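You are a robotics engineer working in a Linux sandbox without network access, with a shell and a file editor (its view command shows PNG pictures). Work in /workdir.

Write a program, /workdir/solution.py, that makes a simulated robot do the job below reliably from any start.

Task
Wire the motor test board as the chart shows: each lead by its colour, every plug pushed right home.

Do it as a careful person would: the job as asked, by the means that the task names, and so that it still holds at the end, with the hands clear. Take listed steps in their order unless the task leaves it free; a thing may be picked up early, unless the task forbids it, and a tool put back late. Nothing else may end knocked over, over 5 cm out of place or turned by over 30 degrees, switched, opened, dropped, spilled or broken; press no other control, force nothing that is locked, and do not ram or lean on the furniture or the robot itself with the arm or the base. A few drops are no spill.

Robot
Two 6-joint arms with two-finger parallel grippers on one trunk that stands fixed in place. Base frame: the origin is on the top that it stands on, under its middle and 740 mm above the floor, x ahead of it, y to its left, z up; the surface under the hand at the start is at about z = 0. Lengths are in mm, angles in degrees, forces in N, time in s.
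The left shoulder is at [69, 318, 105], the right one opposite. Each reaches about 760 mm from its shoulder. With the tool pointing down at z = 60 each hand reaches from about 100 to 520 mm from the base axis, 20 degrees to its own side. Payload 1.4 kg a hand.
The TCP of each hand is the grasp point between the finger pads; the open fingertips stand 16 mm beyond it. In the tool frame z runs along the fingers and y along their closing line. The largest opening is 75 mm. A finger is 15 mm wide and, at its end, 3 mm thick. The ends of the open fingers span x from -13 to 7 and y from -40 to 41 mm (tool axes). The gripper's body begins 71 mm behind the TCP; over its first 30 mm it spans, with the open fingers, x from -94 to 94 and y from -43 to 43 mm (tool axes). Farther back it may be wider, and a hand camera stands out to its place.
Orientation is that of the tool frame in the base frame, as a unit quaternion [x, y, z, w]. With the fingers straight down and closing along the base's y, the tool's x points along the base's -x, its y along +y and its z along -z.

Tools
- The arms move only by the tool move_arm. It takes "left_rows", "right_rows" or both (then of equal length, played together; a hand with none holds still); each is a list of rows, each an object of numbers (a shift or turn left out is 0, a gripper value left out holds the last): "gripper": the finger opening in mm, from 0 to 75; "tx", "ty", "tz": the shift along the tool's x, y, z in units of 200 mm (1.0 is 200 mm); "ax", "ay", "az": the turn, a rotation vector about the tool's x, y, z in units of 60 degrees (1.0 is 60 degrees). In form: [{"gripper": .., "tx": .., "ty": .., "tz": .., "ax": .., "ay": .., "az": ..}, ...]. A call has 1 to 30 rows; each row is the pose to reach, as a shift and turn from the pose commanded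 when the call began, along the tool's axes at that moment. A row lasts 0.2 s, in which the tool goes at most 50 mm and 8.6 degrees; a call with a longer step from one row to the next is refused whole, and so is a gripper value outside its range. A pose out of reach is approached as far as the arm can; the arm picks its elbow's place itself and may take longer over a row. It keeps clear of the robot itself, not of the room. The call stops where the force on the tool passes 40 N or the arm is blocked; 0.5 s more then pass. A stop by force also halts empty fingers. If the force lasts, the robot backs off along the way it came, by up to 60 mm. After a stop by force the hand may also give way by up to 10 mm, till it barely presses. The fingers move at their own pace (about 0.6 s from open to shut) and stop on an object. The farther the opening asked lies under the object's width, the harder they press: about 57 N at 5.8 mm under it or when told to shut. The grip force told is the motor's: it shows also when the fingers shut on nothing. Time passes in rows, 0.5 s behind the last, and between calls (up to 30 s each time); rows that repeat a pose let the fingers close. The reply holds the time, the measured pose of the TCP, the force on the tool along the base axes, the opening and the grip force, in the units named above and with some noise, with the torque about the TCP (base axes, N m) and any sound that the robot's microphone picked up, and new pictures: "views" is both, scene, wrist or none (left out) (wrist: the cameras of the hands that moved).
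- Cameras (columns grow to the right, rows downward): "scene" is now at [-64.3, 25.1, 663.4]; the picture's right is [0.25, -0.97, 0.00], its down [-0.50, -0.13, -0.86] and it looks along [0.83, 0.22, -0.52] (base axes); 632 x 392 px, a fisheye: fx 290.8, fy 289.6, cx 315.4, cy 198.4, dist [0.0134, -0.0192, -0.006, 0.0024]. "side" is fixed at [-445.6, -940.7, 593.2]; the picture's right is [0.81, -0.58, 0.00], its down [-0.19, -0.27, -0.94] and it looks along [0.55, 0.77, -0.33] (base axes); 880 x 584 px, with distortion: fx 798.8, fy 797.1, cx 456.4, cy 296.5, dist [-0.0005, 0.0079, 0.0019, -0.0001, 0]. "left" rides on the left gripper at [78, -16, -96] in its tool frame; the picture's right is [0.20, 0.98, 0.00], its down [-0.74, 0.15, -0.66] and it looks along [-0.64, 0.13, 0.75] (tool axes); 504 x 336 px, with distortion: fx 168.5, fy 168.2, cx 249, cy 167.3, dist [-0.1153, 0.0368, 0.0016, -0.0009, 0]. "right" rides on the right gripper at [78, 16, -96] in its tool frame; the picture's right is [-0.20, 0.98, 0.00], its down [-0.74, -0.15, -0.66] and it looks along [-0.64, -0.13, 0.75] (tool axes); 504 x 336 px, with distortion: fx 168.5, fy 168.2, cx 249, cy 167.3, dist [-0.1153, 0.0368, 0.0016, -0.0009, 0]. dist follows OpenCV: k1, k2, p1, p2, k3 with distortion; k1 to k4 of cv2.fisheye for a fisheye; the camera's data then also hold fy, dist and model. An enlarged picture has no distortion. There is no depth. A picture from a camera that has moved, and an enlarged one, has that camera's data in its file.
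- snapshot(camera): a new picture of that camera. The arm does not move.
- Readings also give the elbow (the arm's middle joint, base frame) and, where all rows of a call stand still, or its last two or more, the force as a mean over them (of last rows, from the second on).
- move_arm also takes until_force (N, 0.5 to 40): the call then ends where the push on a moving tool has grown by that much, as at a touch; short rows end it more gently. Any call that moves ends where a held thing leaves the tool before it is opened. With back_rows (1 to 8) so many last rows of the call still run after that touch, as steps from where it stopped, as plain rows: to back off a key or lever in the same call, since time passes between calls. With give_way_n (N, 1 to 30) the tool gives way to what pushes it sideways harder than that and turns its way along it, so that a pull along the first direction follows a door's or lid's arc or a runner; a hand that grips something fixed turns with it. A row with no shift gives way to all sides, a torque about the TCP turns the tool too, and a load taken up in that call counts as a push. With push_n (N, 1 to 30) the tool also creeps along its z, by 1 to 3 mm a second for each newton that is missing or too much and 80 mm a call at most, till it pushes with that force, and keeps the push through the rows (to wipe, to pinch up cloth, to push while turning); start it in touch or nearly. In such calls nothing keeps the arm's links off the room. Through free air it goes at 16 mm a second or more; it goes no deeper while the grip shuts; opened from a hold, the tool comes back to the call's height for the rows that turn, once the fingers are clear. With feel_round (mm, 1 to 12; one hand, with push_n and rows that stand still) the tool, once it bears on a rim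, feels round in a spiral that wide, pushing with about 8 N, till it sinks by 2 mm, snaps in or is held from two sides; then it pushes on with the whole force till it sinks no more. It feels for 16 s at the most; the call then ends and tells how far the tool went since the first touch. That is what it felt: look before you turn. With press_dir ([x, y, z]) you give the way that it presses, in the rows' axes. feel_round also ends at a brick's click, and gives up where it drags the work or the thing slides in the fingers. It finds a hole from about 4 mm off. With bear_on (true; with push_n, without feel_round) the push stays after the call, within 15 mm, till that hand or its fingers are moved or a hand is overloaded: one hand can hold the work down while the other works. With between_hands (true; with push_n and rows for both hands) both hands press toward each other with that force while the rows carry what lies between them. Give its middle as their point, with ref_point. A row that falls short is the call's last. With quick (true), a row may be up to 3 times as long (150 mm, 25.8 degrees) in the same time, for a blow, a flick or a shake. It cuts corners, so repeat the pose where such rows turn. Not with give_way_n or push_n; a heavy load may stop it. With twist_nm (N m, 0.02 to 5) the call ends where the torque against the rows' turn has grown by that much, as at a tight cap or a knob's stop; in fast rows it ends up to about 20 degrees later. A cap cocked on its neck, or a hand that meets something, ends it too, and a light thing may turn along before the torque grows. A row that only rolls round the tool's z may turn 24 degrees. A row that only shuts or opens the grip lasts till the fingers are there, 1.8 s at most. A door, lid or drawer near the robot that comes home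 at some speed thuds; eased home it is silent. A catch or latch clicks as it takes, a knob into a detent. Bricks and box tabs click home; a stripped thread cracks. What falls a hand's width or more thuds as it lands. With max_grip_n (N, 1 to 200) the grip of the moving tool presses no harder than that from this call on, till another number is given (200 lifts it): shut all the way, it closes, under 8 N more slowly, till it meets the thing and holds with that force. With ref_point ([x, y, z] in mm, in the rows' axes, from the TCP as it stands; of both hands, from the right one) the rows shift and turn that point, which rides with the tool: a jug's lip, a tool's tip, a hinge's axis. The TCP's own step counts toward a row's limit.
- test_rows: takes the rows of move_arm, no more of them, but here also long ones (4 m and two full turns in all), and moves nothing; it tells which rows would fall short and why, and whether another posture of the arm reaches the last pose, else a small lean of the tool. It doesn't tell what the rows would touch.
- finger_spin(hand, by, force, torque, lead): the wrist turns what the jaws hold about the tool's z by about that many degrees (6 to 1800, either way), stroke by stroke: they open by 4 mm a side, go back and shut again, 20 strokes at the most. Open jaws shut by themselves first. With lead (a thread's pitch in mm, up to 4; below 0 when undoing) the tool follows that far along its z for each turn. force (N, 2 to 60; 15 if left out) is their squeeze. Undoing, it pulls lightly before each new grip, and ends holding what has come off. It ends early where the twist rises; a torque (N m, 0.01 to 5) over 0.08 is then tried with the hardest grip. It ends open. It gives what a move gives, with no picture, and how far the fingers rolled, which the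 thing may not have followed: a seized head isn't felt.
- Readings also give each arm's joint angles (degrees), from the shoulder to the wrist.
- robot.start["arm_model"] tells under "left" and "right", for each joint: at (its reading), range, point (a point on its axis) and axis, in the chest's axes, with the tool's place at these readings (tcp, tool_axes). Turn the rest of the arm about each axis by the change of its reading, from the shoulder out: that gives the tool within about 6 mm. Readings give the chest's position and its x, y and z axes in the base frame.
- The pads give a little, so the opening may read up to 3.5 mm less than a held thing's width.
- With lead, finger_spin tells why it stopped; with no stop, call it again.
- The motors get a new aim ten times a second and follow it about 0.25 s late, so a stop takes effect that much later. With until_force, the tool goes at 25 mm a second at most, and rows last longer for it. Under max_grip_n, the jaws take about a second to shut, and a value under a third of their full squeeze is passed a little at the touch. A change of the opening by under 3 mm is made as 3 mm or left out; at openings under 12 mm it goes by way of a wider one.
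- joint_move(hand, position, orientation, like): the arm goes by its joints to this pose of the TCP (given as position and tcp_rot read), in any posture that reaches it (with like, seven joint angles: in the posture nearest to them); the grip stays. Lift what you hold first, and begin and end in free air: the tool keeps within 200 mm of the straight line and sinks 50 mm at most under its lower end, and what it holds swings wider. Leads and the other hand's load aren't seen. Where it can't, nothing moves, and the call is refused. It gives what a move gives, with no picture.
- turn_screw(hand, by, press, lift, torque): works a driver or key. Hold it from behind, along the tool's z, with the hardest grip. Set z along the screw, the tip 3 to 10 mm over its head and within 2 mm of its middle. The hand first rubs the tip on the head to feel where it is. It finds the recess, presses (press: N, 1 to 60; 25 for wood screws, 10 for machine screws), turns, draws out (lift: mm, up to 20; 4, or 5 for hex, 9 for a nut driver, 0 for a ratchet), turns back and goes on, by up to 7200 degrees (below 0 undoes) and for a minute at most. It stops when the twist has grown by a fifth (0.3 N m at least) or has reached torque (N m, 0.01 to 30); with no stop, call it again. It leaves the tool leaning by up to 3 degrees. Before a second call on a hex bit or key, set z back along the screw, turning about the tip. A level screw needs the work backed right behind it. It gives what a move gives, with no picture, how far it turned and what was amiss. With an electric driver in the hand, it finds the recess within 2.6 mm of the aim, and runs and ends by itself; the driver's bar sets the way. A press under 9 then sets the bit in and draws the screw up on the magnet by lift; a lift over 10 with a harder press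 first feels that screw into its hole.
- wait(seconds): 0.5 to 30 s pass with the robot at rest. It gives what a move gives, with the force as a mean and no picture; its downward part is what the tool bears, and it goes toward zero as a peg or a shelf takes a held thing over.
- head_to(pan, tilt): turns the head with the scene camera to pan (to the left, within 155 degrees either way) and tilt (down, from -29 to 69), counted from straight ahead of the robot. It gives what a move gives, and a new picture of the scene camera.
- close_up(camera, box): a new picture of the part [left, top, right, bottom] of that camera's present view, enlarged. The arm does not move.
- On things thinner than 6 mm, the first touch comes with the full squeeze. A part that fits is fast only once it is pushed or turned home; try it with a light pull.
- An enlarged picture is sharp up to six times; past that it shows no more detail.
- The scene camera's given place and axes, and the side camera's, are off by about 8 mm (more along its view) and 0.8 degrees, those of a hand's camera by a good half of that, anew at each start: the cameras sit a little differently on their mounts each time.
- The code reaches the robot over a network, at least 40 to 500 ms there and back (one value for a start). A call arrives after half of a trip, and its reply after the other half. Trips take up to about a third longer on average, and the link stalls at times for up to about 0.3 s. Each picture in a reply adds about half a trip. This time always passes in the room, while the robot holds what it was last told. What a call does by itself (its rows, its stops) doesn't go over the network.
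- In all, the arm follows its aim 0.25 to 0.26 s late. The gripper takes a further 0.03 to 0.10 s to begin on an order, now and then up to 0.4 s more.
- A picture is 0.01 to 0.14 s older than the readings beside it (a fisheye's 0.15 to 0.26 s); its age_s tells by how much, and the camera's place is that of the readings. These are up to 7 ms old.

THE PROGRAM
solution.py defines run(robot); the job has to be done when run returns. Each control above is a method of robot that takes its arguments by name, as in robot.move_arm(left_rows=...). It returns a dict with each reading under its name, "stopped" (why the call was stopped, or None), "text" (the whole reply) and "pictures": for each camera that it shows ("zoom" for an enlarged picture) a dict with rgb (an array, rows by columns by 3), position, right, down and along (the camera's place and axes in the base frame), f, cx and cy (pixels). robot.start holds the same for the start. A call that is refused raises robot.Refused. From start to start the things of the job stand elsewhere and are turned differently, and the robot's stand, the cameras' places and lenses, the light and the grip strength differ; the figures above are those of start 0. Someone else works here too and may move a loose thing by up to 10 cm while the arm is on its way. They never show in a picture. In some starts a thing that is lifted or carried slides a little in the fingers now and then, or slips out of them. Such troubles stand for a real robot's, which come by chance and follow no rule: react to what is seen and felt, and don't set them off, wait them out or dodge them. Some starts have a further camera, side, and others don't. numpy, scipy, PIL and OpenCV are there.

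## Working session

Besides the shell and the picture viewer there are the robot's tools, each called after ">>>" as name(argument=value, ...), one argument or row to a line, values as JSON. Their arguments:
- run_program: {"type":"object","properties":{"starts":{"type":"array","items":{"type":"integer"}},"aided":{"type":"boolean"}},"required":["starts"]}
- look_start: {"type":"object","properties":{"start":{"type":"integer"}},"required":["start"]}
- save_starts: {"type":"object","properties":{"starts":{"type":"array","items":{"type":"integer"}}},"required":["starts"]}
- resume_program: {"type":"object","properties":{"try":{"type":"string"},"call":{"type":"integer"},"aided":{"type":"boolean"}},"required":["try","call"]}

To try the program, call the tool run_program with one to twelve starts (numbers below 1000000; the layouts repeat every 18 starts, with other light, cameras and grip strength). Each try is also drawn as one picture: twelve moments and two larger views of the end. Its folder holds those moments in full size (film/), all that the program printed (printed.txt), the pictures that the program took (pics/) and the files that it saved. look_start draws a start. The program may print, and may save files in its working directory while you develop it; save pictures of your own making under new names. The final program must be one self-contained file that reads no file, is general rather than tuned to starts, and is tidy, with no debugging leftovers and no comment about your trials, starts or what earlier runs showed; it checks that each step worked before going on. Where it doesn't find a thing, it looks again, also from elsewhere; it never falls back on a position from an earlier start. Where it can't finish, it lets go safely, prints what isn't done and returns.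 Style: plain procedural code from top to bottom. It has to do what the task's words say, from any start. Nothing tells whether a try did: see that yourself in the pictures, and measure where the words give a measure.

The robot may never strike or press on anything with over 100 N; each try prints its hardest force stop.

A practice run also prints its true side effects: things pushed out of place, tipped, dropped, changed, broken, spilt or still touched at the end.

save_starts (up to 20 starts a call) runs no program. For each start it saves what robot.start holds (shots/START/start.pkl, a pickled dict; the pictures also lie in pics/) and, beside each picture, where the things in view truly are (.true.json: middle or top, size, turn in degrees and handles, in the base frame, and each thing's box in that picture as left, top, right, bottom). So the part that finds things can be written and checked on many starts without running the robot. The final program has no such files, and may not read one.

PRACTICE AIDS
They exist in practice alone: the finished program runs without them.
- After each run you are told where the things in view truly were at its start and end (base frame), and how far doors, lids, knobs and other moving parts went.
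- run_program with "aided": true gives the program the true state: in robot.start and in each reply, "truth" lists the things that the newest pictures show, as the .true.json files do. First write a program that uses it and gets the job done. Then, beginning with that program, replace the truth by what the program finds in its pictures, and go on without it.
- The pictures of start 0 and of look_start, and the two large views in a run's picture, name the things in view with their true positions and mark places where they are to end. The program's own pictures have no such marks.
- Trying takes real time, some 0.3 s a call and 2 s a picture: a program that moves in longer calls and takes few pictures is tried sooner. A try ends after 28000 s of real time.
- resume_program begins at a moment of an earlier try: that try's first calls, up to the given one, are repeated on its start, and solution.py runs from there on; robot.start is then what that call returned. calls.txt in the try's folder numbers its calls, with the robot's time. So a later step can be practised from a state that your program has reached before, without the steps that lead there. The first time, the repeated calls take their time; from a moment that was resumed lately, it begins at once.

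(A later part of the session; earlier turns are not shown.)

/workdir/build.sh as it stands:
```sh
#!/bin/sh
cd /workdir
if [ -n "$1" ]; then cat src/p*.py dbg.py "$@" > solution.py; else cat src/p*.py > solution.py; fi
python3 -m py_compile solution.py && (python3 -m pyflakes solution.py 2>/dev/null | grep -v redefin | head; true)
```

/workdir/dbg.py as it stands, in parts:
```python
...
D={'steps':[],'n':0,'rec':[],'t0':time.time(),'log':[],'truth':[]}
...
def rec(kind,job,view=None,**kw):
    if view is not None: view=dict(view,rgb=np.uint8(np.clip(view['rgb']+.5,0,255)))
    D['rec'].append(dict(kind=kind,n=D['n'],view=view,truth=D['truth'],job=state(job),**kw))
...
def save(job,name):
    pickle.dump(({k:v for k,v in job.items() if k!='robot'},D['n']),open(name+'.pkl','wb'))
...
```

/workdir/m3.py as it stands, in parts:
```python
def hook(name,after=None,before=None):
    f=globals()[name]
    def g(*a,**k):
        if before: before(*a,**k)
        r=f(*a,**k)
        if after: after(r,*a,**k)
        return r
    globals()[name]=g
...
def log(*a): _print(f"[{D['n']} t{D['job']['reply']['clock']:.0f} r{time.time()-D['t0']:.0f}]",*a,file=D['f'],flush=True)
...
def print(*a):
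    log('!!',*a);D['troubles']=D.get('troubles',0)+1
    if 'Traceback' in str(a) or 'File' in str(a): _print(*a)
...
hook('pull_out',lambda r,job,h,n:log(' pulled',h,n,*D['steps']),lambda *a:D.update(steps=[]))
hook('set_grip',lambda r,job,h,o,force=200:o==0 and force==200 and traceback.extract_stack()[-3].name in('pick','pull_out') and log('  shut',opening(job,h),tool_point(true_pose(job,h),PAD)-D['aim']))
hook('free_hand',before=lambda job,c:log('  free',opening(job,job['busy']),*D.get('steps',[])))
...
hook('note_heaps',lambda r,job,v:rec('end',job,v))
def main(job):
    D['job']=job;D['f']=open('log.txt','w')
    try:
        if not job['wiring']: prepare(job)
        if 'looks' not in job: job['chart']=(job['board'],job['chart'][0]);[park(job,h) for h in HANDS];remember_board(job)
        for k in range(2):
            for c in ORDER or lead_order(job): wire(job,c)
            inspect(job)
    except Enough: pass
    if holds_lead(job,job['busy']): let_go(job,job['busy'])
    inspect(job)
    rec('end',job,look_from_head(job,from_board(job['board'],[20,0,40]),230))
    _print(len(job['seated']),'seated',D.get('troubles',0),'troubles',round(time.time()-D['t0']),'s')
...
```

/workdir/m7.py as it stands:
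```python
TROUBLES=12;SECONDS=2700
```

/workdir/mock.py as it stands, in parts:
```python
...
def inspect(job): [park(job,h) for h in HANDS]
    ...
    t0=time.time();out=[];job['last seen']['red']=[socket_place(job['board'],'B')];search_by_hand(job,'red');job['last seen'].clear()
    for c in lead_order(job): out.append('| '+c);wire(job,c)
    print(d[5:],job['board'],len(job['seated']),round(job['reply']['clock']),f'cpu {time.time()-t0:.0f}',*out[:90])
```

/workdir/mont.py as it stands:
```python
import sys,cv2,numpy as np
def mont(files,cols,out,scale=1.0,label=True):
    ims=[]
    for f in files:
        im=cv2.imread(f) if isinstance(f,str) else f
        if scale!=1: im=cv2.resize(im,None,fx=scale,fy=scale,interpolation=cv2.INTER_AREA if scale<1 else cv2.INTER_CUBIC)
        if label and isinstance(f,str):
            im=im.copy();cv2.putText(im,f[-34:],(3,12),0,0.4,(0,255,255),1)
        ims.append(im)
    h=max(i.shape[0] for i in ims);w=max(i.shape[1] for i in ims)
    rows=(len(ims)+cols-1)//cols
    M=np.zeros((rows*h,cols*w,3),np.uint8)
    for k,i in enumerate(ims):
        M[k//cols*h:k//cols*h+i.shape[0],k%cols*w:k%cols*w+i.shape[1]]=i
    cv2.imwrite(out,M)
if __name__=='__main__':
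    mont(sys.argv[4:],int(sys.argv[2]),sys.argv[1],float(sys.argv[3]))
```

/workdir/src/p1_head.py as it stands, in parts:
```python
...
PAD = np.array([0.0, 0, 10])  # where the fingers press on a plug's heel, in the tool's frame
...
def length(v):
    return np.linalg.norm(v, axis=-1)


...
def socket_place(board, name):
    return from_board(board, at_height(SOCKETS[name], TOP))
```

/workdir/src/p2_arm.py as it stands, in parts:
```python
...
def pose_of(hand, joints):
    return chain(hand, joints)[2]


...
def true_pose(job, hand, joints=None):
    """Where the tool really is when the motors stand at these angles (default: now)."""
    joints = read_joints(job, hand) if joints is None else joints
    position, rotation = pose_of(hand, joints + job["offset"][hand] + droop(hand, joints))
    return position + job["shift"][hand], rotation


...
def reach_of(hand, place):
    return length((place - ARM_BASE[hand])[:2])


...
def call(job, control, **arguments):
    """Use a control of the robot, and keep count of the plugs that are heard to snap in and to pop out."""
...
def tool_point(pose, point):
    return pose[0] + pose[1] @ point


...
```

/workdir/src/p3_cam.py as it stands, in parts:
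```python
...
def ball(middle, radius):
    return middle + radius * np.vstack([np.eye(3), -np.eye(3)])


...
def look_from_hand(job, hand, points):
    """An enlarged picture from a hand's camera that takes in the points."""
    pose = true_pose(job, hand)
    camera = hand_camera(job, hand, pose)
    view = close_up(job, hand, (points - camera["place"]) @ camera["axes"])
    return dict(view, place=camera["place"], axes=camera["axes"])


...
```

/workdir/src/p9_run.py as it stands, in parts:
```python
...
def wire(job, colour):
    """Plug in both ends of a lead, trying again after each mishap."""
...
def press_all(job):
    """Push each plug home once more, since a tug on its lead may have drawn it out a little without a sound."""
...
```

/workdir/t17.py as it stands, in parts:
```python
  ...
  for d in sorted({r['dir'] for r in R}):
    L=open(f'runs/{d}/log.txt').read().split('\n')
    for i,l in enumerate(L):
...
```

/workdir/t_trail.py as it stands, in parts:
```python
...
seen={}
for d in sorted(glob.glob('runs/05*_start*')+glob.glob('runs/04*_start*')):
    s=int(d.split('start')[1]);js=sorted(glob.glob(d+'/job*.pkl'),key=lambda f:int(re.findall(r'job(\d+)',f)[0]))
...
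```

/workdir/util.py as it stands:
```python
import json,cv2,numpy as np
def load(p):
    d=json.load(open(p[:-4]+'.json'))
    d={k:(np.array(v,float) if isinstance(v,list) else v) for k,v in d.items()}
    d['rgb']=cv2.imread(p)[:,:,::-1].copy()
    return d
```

```bash
cd /workdir && cat > t_far.py <<'EOF'
from off import *
import re
for d in sorted(glob.glob('runs/05*_start*')+glob.glob('runs/047_start*')):
    if not os.path.exists(d+'/log.txt'): continue
    L=open(d+'/log.txt').read().split('\n');c=None;plan=None
    for l in L:
        l=re.sub(' +',' ',l)
        if '==' in l: c=l.split('== ')[1];plan=None
        if ' plan ' in l: plan=l
        if ' shut ' in l and plan:
            h=plan.split('plan ')[1].split()[0];j=np.array([float(x) for x in plan.split('[')[2][:-1].split()]);p,R=pose_of(h,j)
            roll=np.degrees(np.arcsin(R[2,1]))
            if reach_of(h,p)>490 or abs(roll)>12: print(d[5:],l.split()[0],c[:3],c.count("'")//2,'reach',round(reach_of(h,p)),'roll',round(roll),plan.split('plan ')[1].split('[')[0],l.split('] ',1)[1])
EOF
OMP_NUM_THREADS=1 python3 t_far.py; sed -n 540,660p runs/060_start78/calls.txt | awk '{printf "%s:%s:%s ", $1,$2,substr($4,1,4)}'
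```

```text
047_start11 [92 yel 2 reach 546 roll 1 left 235 28  shut 10.4 [-1. -1.1 -0.9]
047_start11 [174 yel 1 reach 300 roll -18 left 4 28  shut 9.9 [-1.4 1.2 4.2]
047_start11 [259 gre 2 reach 500 roll 11 left 154 28  shut 10.1 [-0.1 -0.4 1.6]
047_start2 [98 yel 2 reach 528 roll -20 left 148 28  shut 9.9 [ 0.8 0.5 -0.4]
047_start2 [404 blu 1 reach 458 roll 13 left 68 22  shut 10.4 [ 1.2 0.7 -2.6]
047_start2 [478 whi 2 reach 552 roll -2 right 329 28  shut 3.6 [ 0.7 -0.3 0.3]
047_start2 [629 whi 2 reach 361 roll 17 right 10 28  shut 10.5 [-4.5 0.9 -1.4]
047_start2 [686 whi 1 reach 370 roll 19 right 272 28  shut 9.9 [ 0.1 -0.5 1.5]
047_start3 [89 yel 2 reach 509 roll -12 left 44 28  shut 10.4 [-0.1 0.5 -3.3]
047_start3 [480 blu 1 reach 406 roll -13 left 294 28  shut 10.3 [-0.5 -4.7 -1.2]
047_start3 [577 whi 2 reach 590 roll 18 right 418 28  shut 0.0 [ 2.7 -0.2 0.9]
047_start3 [596 whi 2 reach 558 roll 0 right 78 28  shut 9.9 [ 0.9 -0. -2.1]
047_start3 [884 bla 2 reach 599 roll -20 right 261 28  shut 9.9 [-0. 0.5 3.2]
047_start5 [88 yel 2 reach 502 roll 2 left 228 28  shut 10.5 [-1.2 -0. -2.3]
047_start5 [700 whi 1 reach 324 roll 21 left 148 28  shut 9.8 [-0.3 -1.4 4.1]
047_start5 [878 bla 1 reach 266 roll 13 left 62 28  shut 10.0 [-0.2 -0.3 1.7]
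050_start20 [90 yel 2 reach 529 roll -22 left 133 28  shut 9.8 [-1.8 -0.6 -1.6]
050_start20 [157 yel 1 reach 385 roll 18 left 29 28  shut 0.0 [-1.5 2. 7.2]
050_start20 [178 yel 1 reach 368 roll 17 left 368 28  shut 0.0 [0.9 1.9 2.5]
050_start20 [578 whi 2 reach 549 roll -1 right 306 28  shut 10.1 [-1.8 0. -0.9]
050_start22 [88 yel 2 reach 494 roll -3 left 24 28  shut 10.3 [ 0.6 0.1 -2.7]
050_start22 [111 yel 2 reach 522 roll -3 left 2 28  shut 9.8 [ 1.8 -0.7 1.4]
050_start22 [481 whi 2 reach 516 roll 9 right 73 28  shut 10.3 [-1.3 -0.9 -3.4]
050_start29 [90 yel 2 reach 551 roll 0 left 235 28  shut 10.4 [-0.3 -1.1 -0.3]
050_start29 [347 yel 1 reach 191 roll 18 left 253 28  shut 0.8 [ 1.9 -0.8 5.7]
050_start29 [370 yel 1 reach 194 roll -18 left 334 28  shut 0.0 [ 1. -1.2 6.2]
050_start29 [399 yel 1 reach 188 roll -15 left 425 28  shut 0.7 [ 0.2 -1.7 6.9]
050_start29 [421 yel 1 reach 195 roll -16 left 334 28  shut 0.7 [ 2.4 -5.4 11.1]
050_start29 [575 gre 2 reach 502 roll 20 left 180 28  shut 10.2 [ 2.1 -0.2 3.8]
050_start29 [907 whi 2 reach 514 roll 16 right 150 28  shut 0.0 [0. 0.7 3.2]
050_start29 [926 whi 2 reach 483 roll -19 right 133 28  shut 9.8 [-1.2 0.3 0.9]
050_start30 [191 yel 1 reach 371 roll 16 left 275 28  shut 0.0 [ 1.7 -3.3 6.7]
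050_start30 [219 yel 1 reach 417 roll 21 right 165 28  shut 10.1 [-1.7 -0.7 6.2]
050_start30 [306 yel 1 reach 294 roll -16 left 108 28  shut 0.0 [-1.9 -1.9 5.5]
050_start30 [334 yel 1 reach 289 roll -16 left 372 28  shut 9.9 [2.1 1.8 3.4]
050_start30 [415 yel 1 reach 295 roll 16 left 0 28  shut 6.2 [ 0. -1.1 3.9]
050_start30 [526 yel 1 reach 312 roll -25 left 108 28  shut 1.6 [-1.7 1.5 4.7]
050_start30 [928 gre 1 reach 346 roll 22 right 108 28  shut 9.9 [-2.2 0.5 4.8]
051_start36 [185 yel 1 reach 348 roll -17 left 33 28  shut 9.9 [-4.1 -2.9 1.5]
051_start36 [447 blu 2 reach 496 roll -9 left 67 28  shut 9.9 [-2.1 1.7 -0.3]
051_start36 [566 whi 2 reach 512 roll -1 right 0 28  shut 9.9 [-3.4 0.1 -6.3]
051_start37 [104 yel 2 reach 545 roll -1 left 235 28  shut 10.5 [-0. -1. -1.]
051_start37 [274 gre 2 reach 510 roll -2 left 228 28  shut 10.5 [ 1.3 -0.3 -1. ]
051_start37 [568 whi 2 reach 507 roll 7 right 74 28  shut 9.8 [ 0.4 1.2 -0.7]
051_start37 [668 whi 1 reach 492 roll 1 left 22 28  shut 10.5 [-0.1 0.4 -0.8]
051_start42 [432 whi 2 reach 526 roll 19 right 153 28  shut 9.8 [ 1.3 -0.1 0.4]
051_start42 [676 whi 1 reach 301 roll 19 right 425 28  shut 0.0 [ 1.7 -3.8 5. ]
051_start42 [731 whi 1 reach 287 roll 20 right 556 28  shut 0.0 [ 4.5 -4.2 5.8]
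051_start45 [162 yel 1 reach 356 roll -17 left 53 22  shut 0.0 [ 0.9 -0.1 5.5]
051_start45 [187 yel 1 reach 349 roll -16 left 290 28  shut 9.9 [-2.3 1.1 1.2]
051_start45 [497 whi 2 reach 539 roll 19 right 124 28  shut 9.9 [-1.2 0.1 -0.9]
053_start39 [88 yel 2 reach 512 roll -12 left 43 28  shut 10.1 [-2.3 1.2 -3.3]
053_start39 [145 yel 1 reach 348 roll -20 left 133 28  shut 9.9 [-2.6 -1.6 3.2]
053_start39 [407 blu 2 reach 426 roll -13 left 32 28  shut 9.9 [ 0.7 -4.2 3.9]
053_start39 [701 blu 1 reach 597 roll -35 right 255 16  shut 0.0 [ 0.5 -1. 2.9]
053_start39 [864 blu 1 reach 578 roll 2 right 271 28  shut 9.9 [-0. 2.8 1.6]
053_start39 [1075 blu 1 reach 527 roll -4 left 263 28  shut 9.9 [-1.2 -1.1 -2. ]
053_start39 [1130 whi 2 reach 560 roll 11 right 79 28  shut 0.0 [ 5.8 -3.2 10.4]
053_start39 [1168 whi 2 reach 555 roll 8 right 259 28  shut 0.0 [-1.2 -0.4 2.3]
053_start39 [1200 whi 2 reach 575 roll 9 right 393 28  shut 0.0 [ 1. -0.5 3.7]
053_start39 [1220 whi 2 reach 575 roll 2 right 294 28  shut 9.6 [ 0.2 -1.4 1.2]
053_start41 [90 yel 2 reach 502 roll 1 left 228 28  shut 10.5 [ 0.4 -0.4 -0.9]
053_start41 [199 yel 1 reach 296 roll -20 left 116 28  shut 9.8 [-2.7 -1.6 4.8]
053_start41 [273 yel 1 reach 333 roll -12 left 96 28  shut 9.8 [-2.8 -1.6 5.3]
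053_start41 [566 blu 1 reach 353 roll -13 left 42 28  shut 9.8 [-1.8 -0.6 -1.2]
053_start41 [730 whi 1 reach 374 roll 19 left 365 28  shut 0.0 [-0.2 -5.1 7. ]
053_start41 [750 whi 1 reach 429 roll 35 right 365 16  shut 9.8 [-1.3 -1. -1. ]
053_start49 [94 yel 2 reach 613 roll -4 left 277 28  shut 10.0 [-0.9 2.8 2.3]
053_start49 [222 yel 1 reach 291 roll -12 left 146 28  shut 0.0 [-0.8 3.8 4.6]
053_start49 [253 yel 1 reach 294 roll -20 left 441 28  shut 0.0 [-4.3 0.5 11.3]
053_start49 [280 yel 1 reach 282 roll -39 left 404 16  shut 10.0 [-0.5 0.3 4. ]
053_start49 [345 yel 1 reach 302 roll -21 left 312 28  shut 10.0 [-3.1 1.3 6. ]
053_start49 [600 blu 2 reach 519 roll -19 left 125 28  shut 10.0 [-1.1 -0. 3. ]
053_start49 [687 blu 1 reach 342 roll -39 left 294 16  shut 9.5 [1.7 3.2 5.3]
053_start51 [88 yel 2 reach 595 roll 0 left 249 28  shut 10.4 [ 0.4 0.1 -1.1]
053_start51 [1011 bla 2 reach 494 roll -10 left 43 28  shut 10.4 [-0.2 -0.6 0.8]
054_start44 [219 yel 1 reach 494 roll 1 left 221 28  shut 9.9 [ 0.5 0.2 -2. ]
054_start47 [112 yel 2 reach 526 roll 1 left 228 28  shut 10.5 [-1.8 -2.4 -2.9]
054_start47 [139 yel 2 reach 548 roll 1 left 235 28  shut 9.9 [ 0.7 -0.6 -2.3]
054_start47 [234 yel 1 reach 309 roll -16 left 117 28  shut 9.8 [-0.4 2.1 5.3]
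054_start47 [326 gre 2 reach 501 roll 19 left 182 28  shut 9.9 [-0.7 -1. 2.3]
054_start47 [444 gre 1 reach 326 roll 20 left 122 28  shut 9.9 [-3.3 1.8 5.8]
054_start47 [687 whi 2 reach 517 roll -1 right 264 28  shut 10.5 [ 0.8 0.2 -1.6]
054_start57 [89 yel 2 reach 507 roll -11 left 43 28  shut 10.2 [-1.3 0.6 -4.4]
054_start57 [318 gre 1 reach 363 roll 19 right 99 28  shut 10.2 [-3.4 -0.7 3.2]
054_start57 [455 blu 1 reach 461 roll -39 left 255 16  shut 0.0 [ 2.9 -1. 2.4]
054_start57 [481 blu 1 reach 461 roll 38 left 380 16  shut 1.2 [ 7.1 -1. 6.3]
054_start57 [614 whi 2 reach 559 roll 10 right 79 28  shut 9.9 [-1.1 -1.4 -2.5]
054_start57 [871 bla 1 reach 322 roll 16 right -11 28  shut 10.2 [0.3 0.6 1.7]
054_start59 [90 yel 2 reach 502 roll 1 left 228 28  shut 10.4 [-1.1 -1.4 -1. ]
054_start59 [721 bla 2 reach 486 roll -18 left 133 28  shut 10.0 [-0.7 0.6 0.5]
054_start59 [816 bla 1 reach 288 roll 12 left 3 28  shut 10.4 [-1.3 -0.6 0.4]
054_start59 [1068 bla 1 reach 483 roll 34 right 279 16  shut 9.6 [0.1 0.3 3. ]
540:730.3:clos 541:731.8:head 542:732.1:clos 543:734.5:head 544:734.7:clos 545:736.2:head 546:736.4:clos 547:742.2:move 548:743.4:wait 549:743.5:clos 550:745.1:move 551:746.2:wait 552:746.4:clos 553:748.2:move 554:749.1:move 555:750.3:move 556:751.4:move 557:752.2:move 558:753.3:move 559:755.0:move 560:758.8:move 561:760.3:head 562:760.5:clos 563:762.3:head 564:762.6:clos 565:768.7:move 566:769.9:wait 567:770.0:clos 568:771.4:move 569:772.6:wait 570:772.7:clos 571:780.2:move 572:783.9:move 573:785.1:wait 574:785.2:clos 575:786.7:move 576:787.9:wait 577:788.0:clos 578:789.8:move 579:790.7:move 580:791.5:move 581:793.0:move 582:794.1:move 583:794.9:move 584:796.4:move 585:798.0:move 586:801.8:move 587:803.3:head 588:803.5:clos 589:807.6:move 590:808.7:wait 591:808.9:clos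 592:810.4:move 593:811.6:wait 594:811.7:clos 595:820.7:move 596:827.6:move 597:828.4:move 598:829.6:wait 599:829.7:clos 600:831.2:move 601:832.4:wait 602:832.5:clos 603:834.4:move 604:835.2:move 605:836.9:move 606:837.7:move 607:838.8:move 608:839.7:move 609:840.7:move 610:841.8:move 611:842.7:move 612:844.6:move 613:846.2:move 614:850.2:move 615:851.4:head 616:851.6:clos 617:853.5:head 618:853.7:clos 619:861.3:move 620:862.4:wait 621:862.6:clos 622:864.0:move 623:865.2:wait 624:865.3:clos 625:867.1:move 626:868.1:move 627:868.9:move 628:869.8:move 629:870.6:move 630:871.9:move 631:873.0:move 632:873.8:move 633:874.9:move 634:876.4:move 635:882.1:move 636:883.6:head 637:883.8:clos 638:885.6:head 639:885.8:clos 640:893.8:move 641:894.9:wait 642:895.1:clos 643:896.6:move 644:897.8:wait 645:897.9:clos 646:906.0:move 647:907.9:move 648:909.0:wait 649:909.2:clos 650:910.8:move 651:912.0:wait 652:912.1:clos 653:914.0:move 654:915.6:move 655:916.7:move 656:917.7:move 657:919.5:move 658:921.0:move 659:927.1:move 660:928.6:head Traceback (most recent call last):
  File "/workdir/t_far.py", line 13, in <module>
    if reach_of(h,p)>490 or abs(roll)>12: print(d[5:],l.split()[0],c[:3],c.count("'")//2,'reach',round(reach_of(h,p)),'roll',round(roll),plan.split('plan ')[1].split('[')[0],l.split('] ',1)[1])
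                                                                   ~^^^^
TypeError: 'NoneType' object is not subscriptable
```

```bash
cd /workdir && python3 - <<'EOF'
s=open('m3.py').read()
s=s.replace("""wire(job,c)
            inspect(job)""","""wire(job,c)
            press_all(job)
            inspect(job)""")
s=s.replace("in('pick','pull_out')","in('pick','grip_seated')")
s=s.replace("def main(job):","""def zt(job):
    return {n:(int(t['centre'][2]),t.get('tilt')) for n,c in job['seated'].items() for t in D['truth'] if t['name']==c+' plug' and length((np.array(t['centre'])-socket_place(job['board'],n))[:2])<22 and (t['centre'][2]!=44 or (t.get('tilt') or 0)>2)}
hook('press_again',lambda r,job,h,n,k:log('  pressed',*D['steps']),lambda job,h,n,k:(D.update(steps=[],c=job['seated'][n]),call(job,'wait',seconds=.5),save(job,f"job{D['n']}"),log('PRESS',h,n,k,zt(job))))
def before_shut(job,h,o,force=200):
    if o==0 and force==200 and traceback.extract_stack()[-3].name in('pick','grip_seated'):
        rec('end',job,look_from_hand(job,h,ball(tool_point(true_pose(job,h),PAD),30)),shut=traceback.extract_stack()[-3].name)
hook('set_grip',before=before_shut)
def main(job):""")
s=s.replace("traceback.extract_stack()[-3].name in('pick','grip_seated') and log","traceback.extract_stack()[-4].name in('pick','grip_seated') and log")
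open('m3.py','w').write(s)
EOF
echo "TROUBLES=16;SECONDS=2700" > m7.py; ./build.sh m3.py m7.py && OMP_NUM_THREADS=1 timeout 300 python3 mock.py 053_start41 | tail -5 | cut -c1-200; sed -n 1,70p mock.py | cut -c1-220
```

```text
053_start41 [280.6 238.    4.4] 12 1150 cpu 43 | yellow l112 put[ 99 320] l80 lay[ 37 165] w[ 39 104] l78 w[ 39 104] | green r80 put[ -99 -320] l80 lay[  18 -152] w[  39 -104] l79 w[  39 -104] | blue 
# kinematic smoke test: python3 mock.py [run prefix]
import sys,io,os
exec(open('off.py').read())
class Mock:
    class Refused(Exception): pass
    def __init__(s,job): s.job=job;s.r=dict(job['reply']);s.start=s.r;s.n=0;s.bad=0
    def rep(s,**k): s.n+=1;return dict(s.r,stopped=None,**{'text':''}|k)
    def put(s,h,p,R):
        s.r[h+'_position']=p;s.r[h+'_tcp_rot']=Rotation.from_matrix(R).as_quat()
    def move_arm(s,left_rows=None,right_rows=None,**k):
        h='left' if left_rows else 'right';rows=left_rows or right_rows;s.r['clock']+=.2*len(rows)+.7
        s.put(h,*pose_of(h,s.job['command'][h]))
        if 'gripper' in rows[0]: s.r[h+'_opening']=max(10.5,rows[0]['gripper'])
        return s.rep(text='heard: pop' if sys._getframe(3).f_code.co_name=='pull_out' else 'heard: snap' if sys._getframe(3).f_code.co_name=='push' else '')
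    def joint_move(s,hand,position,orientation,like): s.put(hand,position,Rotation.from_quat(orientation).as_matrix());return s.rep()
    def wait(s,**k): return s.rep()
    test_rows=wait
    def head_to(s,**k): return s.rep(pictures=s.job['whole'])
    def close_up(s,camera,box): return s.rep(pictures={'zoom':s.job['whole'][camera]})
def touch_and_look(job,h,held,c,v,s,az,side): travel(job,h,upright_pose(held,az,s+12*UP));return held,s
_find,_fit,_put,_lay,_pick=find_plugs,fit_held,put_down,lay_other_plug,pick
def find_plugs(job,view,c,near,rad):
    _find(job,view,c,near,min(rad,60));return [(p,1) for p in W[c] if length(p[0]-near)<rad+100]
_tri=triangulate_plugs
def triangulate_plugs(job,views,c,near,rad):
    _tri(job,views,c,near,rad);return [(p,1) for p in W[c] if length(p[0]-near)<rad+100]
def fit_held(v,c,held,*a): return held,.5
def put_down(job,h,held,c,t):
    _put(job,h,held,c,t);p=job['last seen'][c][0];W[c]=[(p,unit(at_height(true_pose(job,h)[1]@held[1],0)))];out.append(f'put{to_board(job["board"],p)[:2].astype(int)}')
def lay_other_plug(job,h,c,s):
    _lay(job,h,c,s);p=job['last seen'][c][0];W[c]=[(p,unit(at_height(p-socket_place(job['board'],s[0]),0)))];out.append(f'lay{to_board(job["board"],p)[:2].astype(int)}')
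def pick(job,h,c,p):
    held=_pick(job,h,c,p);out.append(f'{h[0]}{held_angle(held):.0f}');return held
_sw=swing
def swing(job,h,held,w,b): _sw(job,h,held,w,b);out.append(f'w{to_board(job["board"],w[0])[:2].round().astype(int)}')
_np,_tb=next_plug,track_board;once=set()
def track_board(job): b=job['board'];v=_tb(job);job['board']=b;return v
def inspect(job): [park(job,h) for h in HANDS]
def next_plug(job,c):
    s=len(sys.argv)>2 and bool(filled_sockets(job,c)) and (d,c) not in once
    if s: once.add((d,c));out.append('PULL');job['tries']=5
    _np(job,c)
_fw=find_wall
def find_wall(job,h,held,near):
    w=_fw(job,h,held,near)
    if os.environ.get('W'):
        wall=(from_board(job['board'],[59,78,21]),direction(job['board'][2]))
        print(h,hinge(held),round(held_angle(held)),to_board(job['board'],near),w and to_board(job['board'],w[0]),[int(can_stand(job,h,swing_pose(held,wall,p),24)) for p in (0,.5,1)],flush=True)
    return w
for d in sorted(glob.glob('runs/'+sys.argv[1]+'*')):
    job,_=pickle.load(open(min(glob.glob(d+'/job*.pkl'),key=lambda f:int(f.split('job')[1][:-4])),'rb'))
    job['robot']=Mock(job);job['robot'].start=dict(job['reply'],pictures=job['whole'])
    for k,v in new_job(job['robot']).items(): job.setdefault(k,v)
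    import json
    if isinstance(job['chart'],list): job['chart']=(job['board'],job['chart'][0])
    remember_board(job)
    T=sum((json.load(open(f))['things'] for f in glob.glob(f"shots/{int(d.split('start')[1])%18}/pics/*scene.true.json")),[]);W={}
    for c in COLOURS:
        l=[np.array(t['centre']) for t in T if t['name']==c+' lead'][0];P=[np.array(t['centre']) for t in T if t['name']==c+' plug'] or [l+[0,82,3]]
        W[c]=[(p,unit(at_height(np.mean(P,0)-l,0))) for p in P]
    t0=time.time();out=[];job['last seen']['red']=[socket_place(job['board'],'B')];search_by_hand(job,'red');job['last seen'].clear()
    for c in lead_order(job): out.append('| '+c);wire(job,c)
    print(d[5:],job['board'],len(job['seated']),round(job['reply']['clock']),f'cpu {time.time()-t0:.0f}',*out[:90])
```

```bash
cd /workdir && python3 - <<'EOF'
s=open('mock.py').read()
s=s.replace("co_name=='pull_out' else 'heard: snap' if sys._getframe(3).f_code.co_name=='push' else","co_name=='draw_out' else 'heard: snap' if sys._getframe(3).f_code.co_name=='push' and sys._getframe(4).f_code.co_name=='push_home' else")
s=s.replace("""    print(d[5:],job['board'],len(job['seated']),""","""    press_all(job)
    print(d[5:],job['board'],len(job['seated']),len(job['pressed']),""")
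open('mock.py','w').write(s)
EOF
OMP_NUM_THREADS=1 timeout 300 python3 mock.py 053_start41 | tail -5 | cut -c1-200; ./build.sh m3.py m7.py
```

```text
053_start41 [280.6 238.    4.4] 12 12 1449 cpu 44 | yellow l112 put[ 99 320] l80 lay[ 37 165] w[ 39 104] l78 w[ 39 104] | green r80 put[ -99 -320] l80 lay[  18 -152] w[  39 -104] l79 w[  39 -104] | bl
```

>>> run_program(
  starts=[78,75,74,77],
  aided=true,
)

```text
start 78: the program ran to its end; ended at 1658 s after 1274 calls; force stops 0; side effects: none; picture: runs/064_start78/film.png
truly, at the start (base frame, mm): red lead middle [220.0, 514.0, 3.0]; red plug middle [183.0, 438.0, 6.0], turned -13.0 degrees; red plug middle [224.0, 430.0, 6.0], turned 168.0 degrees; black lead middle [384.0, 409.0, 3.0]; black plug middle [357.0, 329.0, 6.0], turned -5.0 degrees; black plug middle [399.0, 325.0, 6.0], turned 176.0 degrees; blue lead middle [464.0, 413.0, 3.0]; blue plug middle [458.0, 338.0, 6.0], turned -7.0 degrees; blue plug middle [500.0, 333.0, 6.0], turned 173.0 degrees; yellow lead middle [485.0, 550.0, 3.0]; yellow plug middle [451.0, 473.0, 6.0], turned 97.0 degrees; yellow plug middle [493.0, 466.0, 6.0], turned 172.0 degrees; green lead middle [435.0, -514.0, 3.0]; green plug middle [408.0, -434.0, 6.0], turned -175.0 degrees; green plug middle [450.0, -430.0, 6.0], turned 4.0 degrees; white lead middle [602.0, -539.0, 3.0]
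truly, at the end (base frame, mm): red lead middle [277.0, -46.0, 61.0]; red plug middle [249.0, 23.0, 44.0], turned 103.0 degrees; red plug middle [252.0, -106.0, 44.0], turned -171.0 degrees; black lead middle [319.0, -123.0, 59.0]; black plug middle [323.0, -65.0, 44.0], turned 106.0 degrees; black plug middle [253.0, -174.0, 44.0], turned -104.0 degrees; blue lead middle [424.0, 20.0, 68.0]; blue plug middle [437.0, 51.0, 44.0], turned 159.0 degrees; blue plug middle [364.0, 14.0, 44.0], turned 160.0 degrees; yellow lead middle [433.0, -27.0, 62.0]; yellow plug middle [365.0, -36.0, 44.0], turned 111.0 degrees; yellow plug middle [439.0, -25.0, 44.0], turned -122.0 degrees; green lead middle [423.0, -66.0, 58.0]; green plug middle [366.0, -92.0, 45.0], turned 55.0 degrees; green plug middle [440.0, -101.0, 44.0], turned 33.0 degrees; white lead middle [420.0, -184.0, 64.0]
12 seated 2 troubles 2236 s

start 75: the program ran to its end; ended at 1864 s after 1395 calls; force stops 0; side effects: none; picture: runs/064_start75/film.png
truly, at the start (base frame, mm): red lead middle [127.0, 495.0, 3.0]; red plug middle [112.0, 412.0, 6.0], turned 3.0 degrees; red plug middle [153.0, 415.0, 6.0], turned -175.0 degrees; black lead middle [307.0, 409.0, 3.0]; black plug middle [321.0, 325.0, 6.0], turned 23.0 degrees; black plug middle [359.0, 342.0, 6.0], turned -156.0 degrees; blue lead middle [483.0, 404.0, 3.0]; blue plug middle [453.0, 325.0, 6.0], turned -7.0 degrees; blue plug middle [495.0, 321.0, 6.0], turned 174.0 degrees; yellow lead middle [603.0, 412.0, 3.0]; yellow plug middle [567.0, 336.0, 6.0], turned -11.0 degrees; yellow plug middle [609.0, 328.0, 6.0], turned 170.0 degrees; green lead middle [438.0, -551.0, 3.0]; green plug middle [413.0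, -470.0, 6.0], turned -177.0 degrees; green plug middle [455.0, -468.0, 6.0], turned 3.0 degrees; white lead middle [604.0, -550.0, 3.0]
truly, at the end (base frame, mm): red lead middle [250.0, -16.0, 75.0]; red plug middle [266.0, 58.0, 44.0], turned 172.0 degrees; red plug middle [265.0, -71.0, 44.0], turned -173.0 degrees; black lead middle [324.0, -76.0, 63.0]; black plug middle [265.0, -139.0, 44.0], turned 106.0 degrees; black plug middle [337.0, -32.0, 44.0], turned 108.0 degrees; blue lead middle [437.0, 29.0, 78.0]; blue plug middle [454.0, 81.0, 44.0], turned 131.0 degrees; blue plug middle [380.0, 46.0, 44.0], turned -85.0 degrees; yellow lead middle [442.0, 27.0, 70.0]; yellow plug middle [454.0, 5.0, 44.0], turned 160.0 degrees; yellow plug middle [379.0, -4.0, 44.0], turned -21.0 degrees; green lead middle [446.0, -83.0, 65.0]; green plug middle [379.0, -60.0, 44.0], turned 59.0 degrees; green plug middle [453.0, -71.0, 44.0], turned -12.0 degrees; white lead middle [439.0, -118.0, 63.0]
12 seated 3 troubles 2521 s

start 74: the program ran to its end; ended at 1794 s after 1365 calls; force stops 0; side effects: none; picture: runs/064_start74/film.png
truly, at the start (base frame, mm): red lead middle [209.0, 579.0, 3.0]; red plug middle [214.0, 494.0, 6.0], turned 17.0 degrees; red plug middle [254.0, 507.0, 6.0], turned -162.0 degrees; black lead middle [293.0, 634.0, 3.0]; black plug middle [293.0, 549.0, 6.0], turned 14.0 degrees; black plug middle [333.0, 560.0, 6.0], turned -165.0 degrees; blue lead middle [470.0, 516.0, 3.0]; blue plug middle [445.0, 435.0, 6.0], turned -3.0 degrees; blue plug middle [487.0, 433.0, 6.0], turned 178.0 degrees; yellow lead middle [586.0, 600.0, 3.0]; yellow plug middle [531.0, 535.0, 6.0], turned -27.0 degrees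; yellow plug middle [569.0, 517.0, 6.0], turned 154.0 degrees; green lead middle [472.0, -463.0, 3.0]; green plug middle [425.0, -393.0, 6.0], turned -160.0 degrees; green plug middle [465.0, -379.0, 6.0], turned 19.0 degrees; white lead middle [625.0, -414.0, 3.0]
truly, at the end (base frame, mm): red lead middle [235.0, 63.0, 60.0]; red plug middle [241.0, 17.0, 44.0], turned 98.0 degrees; red plug middle [254.0, 146.0, 44.0], turned 118.0 degrees; black lead middle [295.0, -15.0, 59.0]; black plug middle [234.0, -51.0, 44.0], turned 142.0 degrees; black plug middle [317.0, 49.0, 44.0], turned -160.0 degrees; blue lead middle [431.0, 114.0, 91.0]; blue plug middle [443.0, 151.0, 44.0], turned 136.0 degrees; blue plug middle [366.0, 123.0, 44.0], turned -97.0 degrees; yellow lead middle [425.0, 80.0, 62.0]; yellow plug middle [436.0, 76.0, 44.0], turned 172.0 degrees; yellow plug middle [362.0, 73.0, 44.0], turned 164.0 degrees; green lead middle [404.0, -23.0, 67.0]; green plug middle [356.0, 17.0, 44.0], turned 103.0 degrees; green plug middle [428.0, 0.0, 44.0], turned 20.0 degrees; white lead middle [408.0, -40.0, 87.0]
12 seated 3 troubles 2459 s

start 77: the program ran to its end; ended at 2058 s after 1612 calls; force stops 0; side effects: none; picture: runs/064_start77/film.png
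truly, at the start (base frame, mm): red lead middle [154.0, 804.0, 3.0]; red plug middle [145.0, 720.0, 6.0], turned 8.0 degrees; red plug middle [186.0, 727.0, 6.0], turned -171.0 degrees; black lead middle [438.0, 722.0, 3.0]; black plug middle [381.0, 660.0, 6.0], turned -29.0 degrees; black plug middle [417.0, 640.0, 6.0], turned 153.0 degrees; blue lead middle [299.0, 743.0, 3.0]; blue plug middle [289.0, 659.0, 6.0], turned 7.0 degrees; blue plug middle [330.0, 664.0, 6.0], turned -172.0 degrees; yellow lead middle [521.0, 681.0, 3.0]; yellow plug middle [471.0, 612.0, 6.0], turned -22.0 degrees; yellow plug middle [510.0, 597.0, 6.0], turned 159.0 degrees; green lead middle [389.0, -213.0, 3.0]; green plug middle [378.0, -129.0, 6.0], turned 173.0 degrees; green plug middle [419.0, -134.0, 6.0], turned -7.0 degrees; white lead middle [462.0, -288.0, 3.0]
truly, at the end (base frame, mm): red lead middle [221.0, 252.0, 57.0]; red plug middle [195.0, 325.0, 44.0], turned -154.0 degrees; red plug middle [206.0, 194.0, 44.0], turned 172.0 degrees; black lead middle [267.0, 184.0, 71.0]; black plug middle [212.0, 127.0, 44.0], turned 176.0 degrees; black plug middle [274.0, 241.0, 44.0], turned -109.0 degrees; blue lead middle [376.0, 338.0, 80.0]; blue plug middle [380.0, 364.0, 44.0], turned -147.0 degrees; blue plug middle [310.0, 322.0, 45.0], turned -61.0 degrees; yellow lead middle [363.0, 301.0, 78.0]; yellow plug middle [387.0, 289.0, 44.0], turned -160.0 degrees; yellow plug middle [314.0, 272.0, 44.0], turned 62.0 degrees; green lead middle [381.0, 182.0, 75.0]; green plug middle [393.0, 213.0, 44.0], turned -37.0 degrees; green plug middle [319.0, 216.0, 44.0], turned -175.0 degrees; white lead middle [377.0, 114.0, 81.0]
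12 seated 5 troubles 2705 s
```

```bash
cd /workdir && ./build.sh && python3 ev.py 064 | cut -c1-1500
```

```text
# 064_start74
76:yel2 l97 sw t. OK | 141:yel1 l75 sw t. OK | 200:gre2 r79 sw t. <pop'] ['next_plu> !snapped in but did not put | 276:gre2 r89 sw t. push-. OK | 354:gre1 hov PULL t. OK | 412:gre1 r51 !cannot be stood up put | 445:gre1 r41 sw t. OK | 511:blu2 l79 sw t. OK | 572:blu1 l87 sw t. OK | 638:whi2 r-42 put | 679:whi2 r82 !cannot be stood up put | 709:whi2 hov r49 sw t. OK | 780:whi1 r86 sw t. OK | 848:bla2 l79 sw t. OK | 936:bla1 l77 sw t. OK | 995:red2 l77 sw t. OK | 1068:red1 l68 sw t. OK
# 064_start75
75:yel2 l92 sw t. OK | 141:yel1 l84 sw t. push-. OK | 226:gre2 r92 r79 sw t. push-. push-. push-. push-. push- t. OK | 412:gre1 !is out of reach | 427:gre1 hov !is out of reach | 448:gre1 hov PULL t. OK | 498:gre1 r99 sw t. OK | 566:blu2 l78 sw t. OK | 628:blu1 l89 sw t. OK | 687:whi2 r64 sw t. OK | 755:whi1 r78 sw t. OK | 821:bla2 l79 sw t. OK | 889:bla1 r73 sw t. OK | 951:red2 l74 sw !has slipped in fingers put | 1021:red2 r85 sw t. OK | 1089:red1 l85 sw t. OK
# 064_start77
75:yel2 l113 put | 99:yel2 l79 sw t. OK | 184:yel1 l73 !has slipped in fingers put | 219:yel1 l80 sw t. OK | 280:gre2 r80 put | 309:gre2 l80 sw t. OK | 376:gre1 l-104 put | 402:gre1 l-100 put | 425:gre1 hov l-83 put | 453:gre1 l94 !has slipped in fingers put | 487:gre1 PULL t. OK | 531:gre1 !is not where it seemed | 546:gre1 hov l69 sw t. OK | 622:blu2 l93 sw t. OK | 698:blu1 l96 sw t. OK | 760:whi2 r80 put | 791:whi2 l79 sw t. OK | 858:whi1 l78 sw t. OK | 926:bla2 l106 put | 967:bla2 l76 sw t. OK | 1048:bla1 l78 sw t. OK | 1111:red2 l90 sw t. OK | 1174:red1 !fingers did not close  | 1207:red1 !fingers did not close  | 1236:red1 hov l104 put | 1286:red1 hov l65 sw t. OK
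# 064_start78
74:yel2 l86 sw t. OK | 136:yel1 r82 put | 165:yel1 r63 sw t. OK | 234:gre2 r78 sw t. OK | 303:gre1 r63 sw t. OK | 367:blu2 l79 sw sw t. OK | 445:blu1 l70 sw t. push-. OK | 517:whi2 !fingers did not close  | 543:whi2 r67 <the held thing l> !stopped in row 1 (righ | 567:whi2 hov r69 sw t. OK | 635:whi1 r93 sw t. OK | 698:bla2 l81 sw t. push-. push-. OK | 788:bla1 r60 sw t. OK | 852:red2 l75 sw t. push-. OK | 940:red1 l74 sw t. push-. OK
```

```bash
cd /workdir && for s in 74 75 77 78; do echo "# $s"; sed -n '/PRESS/,$p' runs/064_start$s/log.txt | sed -E 's/ +/ /g; s/^\[([0-9]+) t[0-9]+ r[0-9]+\]/\1/' | awk '/PRESS/{printf "\n%s", $0; next} {$1=""; printf " |%s", substr($0,1,110)}'; echo; done | cut -c1-250
```

```text
# 74

1129 PRESS left 1 0 {} | shut 10.0 [-0.3 -1.4 -1.3] | pressed 9.8/-0 12.2/13 17.8/23
1147 PRESS left 2 0 {} | shut 10.4 [ 0.1 -0.3 -1.1] | pressed 9.6/1 12.2/13 19.7/21
1166 PRESS left 3 0 {} | shut 10.4 [-3.9 3.3 3.2] | pressed 5.3/4 7.6/13 13.7/24
1187 PRESS left A 0 {'POWER': (45, 4)} | shut 10.0 [-2.5 -0.2 -1.2] | pressed 9.7/-0 12.7/14 18.9/23
1207 PRESS left B 0 {'POWER': (45, 3)} | shut 10.0 [-0.6 0.3 2.4] | pressed 6.1/-0 9.7/10 15.9/23
1226 PRESS left BATTERY 0 {'POWER': (45, 3)} | shut 10.0 [-2.4 -0. -1.4] | pressed 9.9/0 11.4/16 11.4/16 11.4/16 14.7/19
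1247 PRESS left C 0 {'POWER': (45, 2)} | shut 10.0 [-0.5 -0.1 5.3] | pressed 3.2/0 6.3/10 11.3/23
1268 PRESS left FUSE IN 0 {'POWER': (45, 2)} | shut 10.0 [-0.3 -1. 1.9] | pressed 6.6/0 8.4/11 14.0/20
1286 PRESS left POWER 0 {'POWER': (45, 2)} | shut 10.0 [ 0.5 -0.8 2.5] | pressed 6.0/0 8.8/12 15.4/20
1305 PRESS right 4 0 {} | shut 10.0 [ 0.4 -0.4 0.8] | pressed 7.7/2 10.5/12 17.1/21
1323 PRESS right D 0 {} | shut 10.0 [ 0. -0.1 0.6] | pressed 7.9/3 10.6/14 14.7/23
1341 PRESS right FUSE OUT 0 {} | shut 10.4 [0. 0.9 0.5] | pressed 8.0/2 9.8/11 15.7/23
# 75

1154 PRESS left 1 0 {} | shut 10.4 [-1.4 -0.1 0.1] | pressed 8.4/1 10.9/14 17.7/22
1174 PRESS left A 0 {} | shut 10.1 [-1.4 0.8 1.7] | pressed 6.8/1 9.6/13 16.1/22
1198 PRESS left B 0 {} | shut 10.1 [-1.5 2.4 5.3] | pressed 3.1/3 6.2/13 11.2/25
1218 PRESS left BATTERY 0 {'B': (44, 3), 'A': (44, 4)} | shut 10.4 [-0.6 -0.6 0.3] | pressed 8.2/4 10.0/14 16.1/24
1237 PRESS right 2 0 {'B': (44, 3), 'A': (44, 3)} | shut 10.1 [-1.2 -0.1 -0.2] | pressed 8.6/1 10.7/12 18.0/24
1257 PRESS right 3 0 {'A': (44, 3)} | shut 9.9 [ 0.8 1.9 -2. ] | pressed 10.5/0 12.3/11 17.2/24
1275 PRESS right 4 0 {'A': (44, 3)} | shut 9.9 [ 0.7 0.2 -1.5] | pressed 9.9/1 11.6/13 17.5/23
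1293 PRESS right C 0 {'A': (44, 3)} | shut 10.4 [0.7 1.5 2.9] | pressed 5.6/3 7.7/13 12.2/23
1314 PRESS right D 0 {} | shut 10.1 [-1.4 0.8 -0.6] | pressed 9.1/0 11.3/10 15.7/25
1334 PRESS right FUSE IN 0 {} | shut 10.7 [-1.7 -0.6 -1.7] | pressed 10.1/-0 11.8/12 17.5/22
1353 PRESS right FUSE OUT 0 {} | shut 9.9 [-0.1 1.2 -1. ] | pressed 9.5/-0 10.5/10 15.6/22
1372 PRESS right POWER 0 {} | shut 10.1 [-0.4 1.3 -0.3] | pressed 8.8/1 10.5/13 16.9/24
# 77

1364 PRESS left 1 0 {} | shut 9.9 [0.9 0.4 0. ] | pressed 8.4/-0 9.2/12 13.9/23
1383 PRESS left 2 0 {} | shut 9.9 [ 0.4 0.3 -1.4] | pressed 9.8/1 10.3/14 15.0/23
1402 PRESS left 3 0 {} | shut 10.1 [-0.4 -0.9 -1.6] | pressed 10.1/2 10.7/14 15.7/23
1421 PRESS left 4 0 {} | shut 9.9 [ 0.2 -0.4 -0.2] | pressed 8.7/2 9.4/12 14.5/24
1440 PRESS left A 0 {} | shut 10.1 [-1.2 -0. -1.9] | pressed 10.4/1 11.5/13 16.8/22
1465 PRESS left B 0 {'1': (45, 3)} | shut 9.9 [ 0. 0.6 -0. ] | pressed 8.5/0 9.7/14 14.8/24
1487 PRESS left BATTERY 0 {'1': (45, 3)} | shut 10.1 [-1.3 -1.2 -0.4] | pressed 8.8/1 10.0/12 10.8/20
1507 PRESS left C 0 {'1': (45, 3)} | shut 9.9 [1.8 0.1 3.7] | pressed 4.8/1 6.2/9 11.5/22
1525 PRESS left D 0 {'1': (45, 2)} | shut 9.9 [ 0.5 -0.6 2.3] | pressed 6.2/1 7.2/12 11.2/24
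1544 PRESS left FUSE IN 0 {'1': (45, 2)} | shut 10.3 [ 0.2 0.1 -0.6] | pressed 9.0/0 9.5/14 12.7/21
1563 PRESS left FUSE OUT 0 {'1': (45, 2)} | shut 10.6 [-0.1 0.1 -0.1] | pressed 8.5/1 9.3/14 9.3/14 9.3/14 9.3/14 11.4/16
1586 PRESS left POWER 0 {'1': (45, 2)} | shut 10.6 [1.1 0.6 1.1] | pressed 7.3/0 8.1/7 8.1/7 8.1/7 8.7/16
# 78

1018 PRESS left 1 0 {} | shut 9.9 [-1.2 -1.4 0.1] | pressed 8.3/1 10.1/15 15.5/25
1041 PRESS left A 0 {} | shut 10.4 [-1.2 -1. 0.8] | pressed 7.7/2 10.5/16 15.1/25
1061 PRESS left BATTERY 0 {} | shut 9.9 [-1.3 -2.3 0.6] | pressed 7.8/-0 9.4/11 15.9/22
1080 PRESS right 2 0 {} | shut 9.9 [-0.3 1.1 0.8] | pressed 7.7/1 10.0/14 13.9/24
1099 PRESS right 3 0 {} | shut 10.4 [-0.9 0.6 2.6] | pressed 5.9/2 7.4/11 13.3/22
1121 PRESS right 4 0 {} | shut 9.9 [-1.1 1. -0.1] | pressed 8.6/-1 10.4/13 14.7/24
1140 PRESS right B 0 {} | shut 9.5 [-10.9 -8.7 -3.5] | pressed 11.9/1 14.0/13 18.5/24
1165 PRESS right C 0 {'B': (44, 3), 'C': (44, 3), '3': (45, 4)} | shut 10.4 [-0.9 0.1 1.8] | pressed 6.7/1 8.8/13 13.8/22
1187 PRESS right D 0 {'3': (45, 3)} | shut 9.9 [-0.1 -0.2 -0.2] | pressed 8.7/-0 11.4/10 16.2/22
1206 PRESS right FUSE IN 0 {'3': (45, 3)} | shut 10.4 [ 0.6 -0.1 -0.7] | pressed 9.2/1 10.5/13 15.4/21
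1225 PRESS right FUSE OUT 0 {'3': (45, 3)} | shut 10.0 [-0.9 -0.2 -1.5] | pressed 10.0/1 11.0/12 11.0/12 11.0/12 11.0/12 13.0/17
1246 PRESS right POWER 0 {'3': (45, 3)} | shut 10.0 [-0.7 0.4 -0. ] | pressed 8.5/0 10.1/12 17.0/21
```

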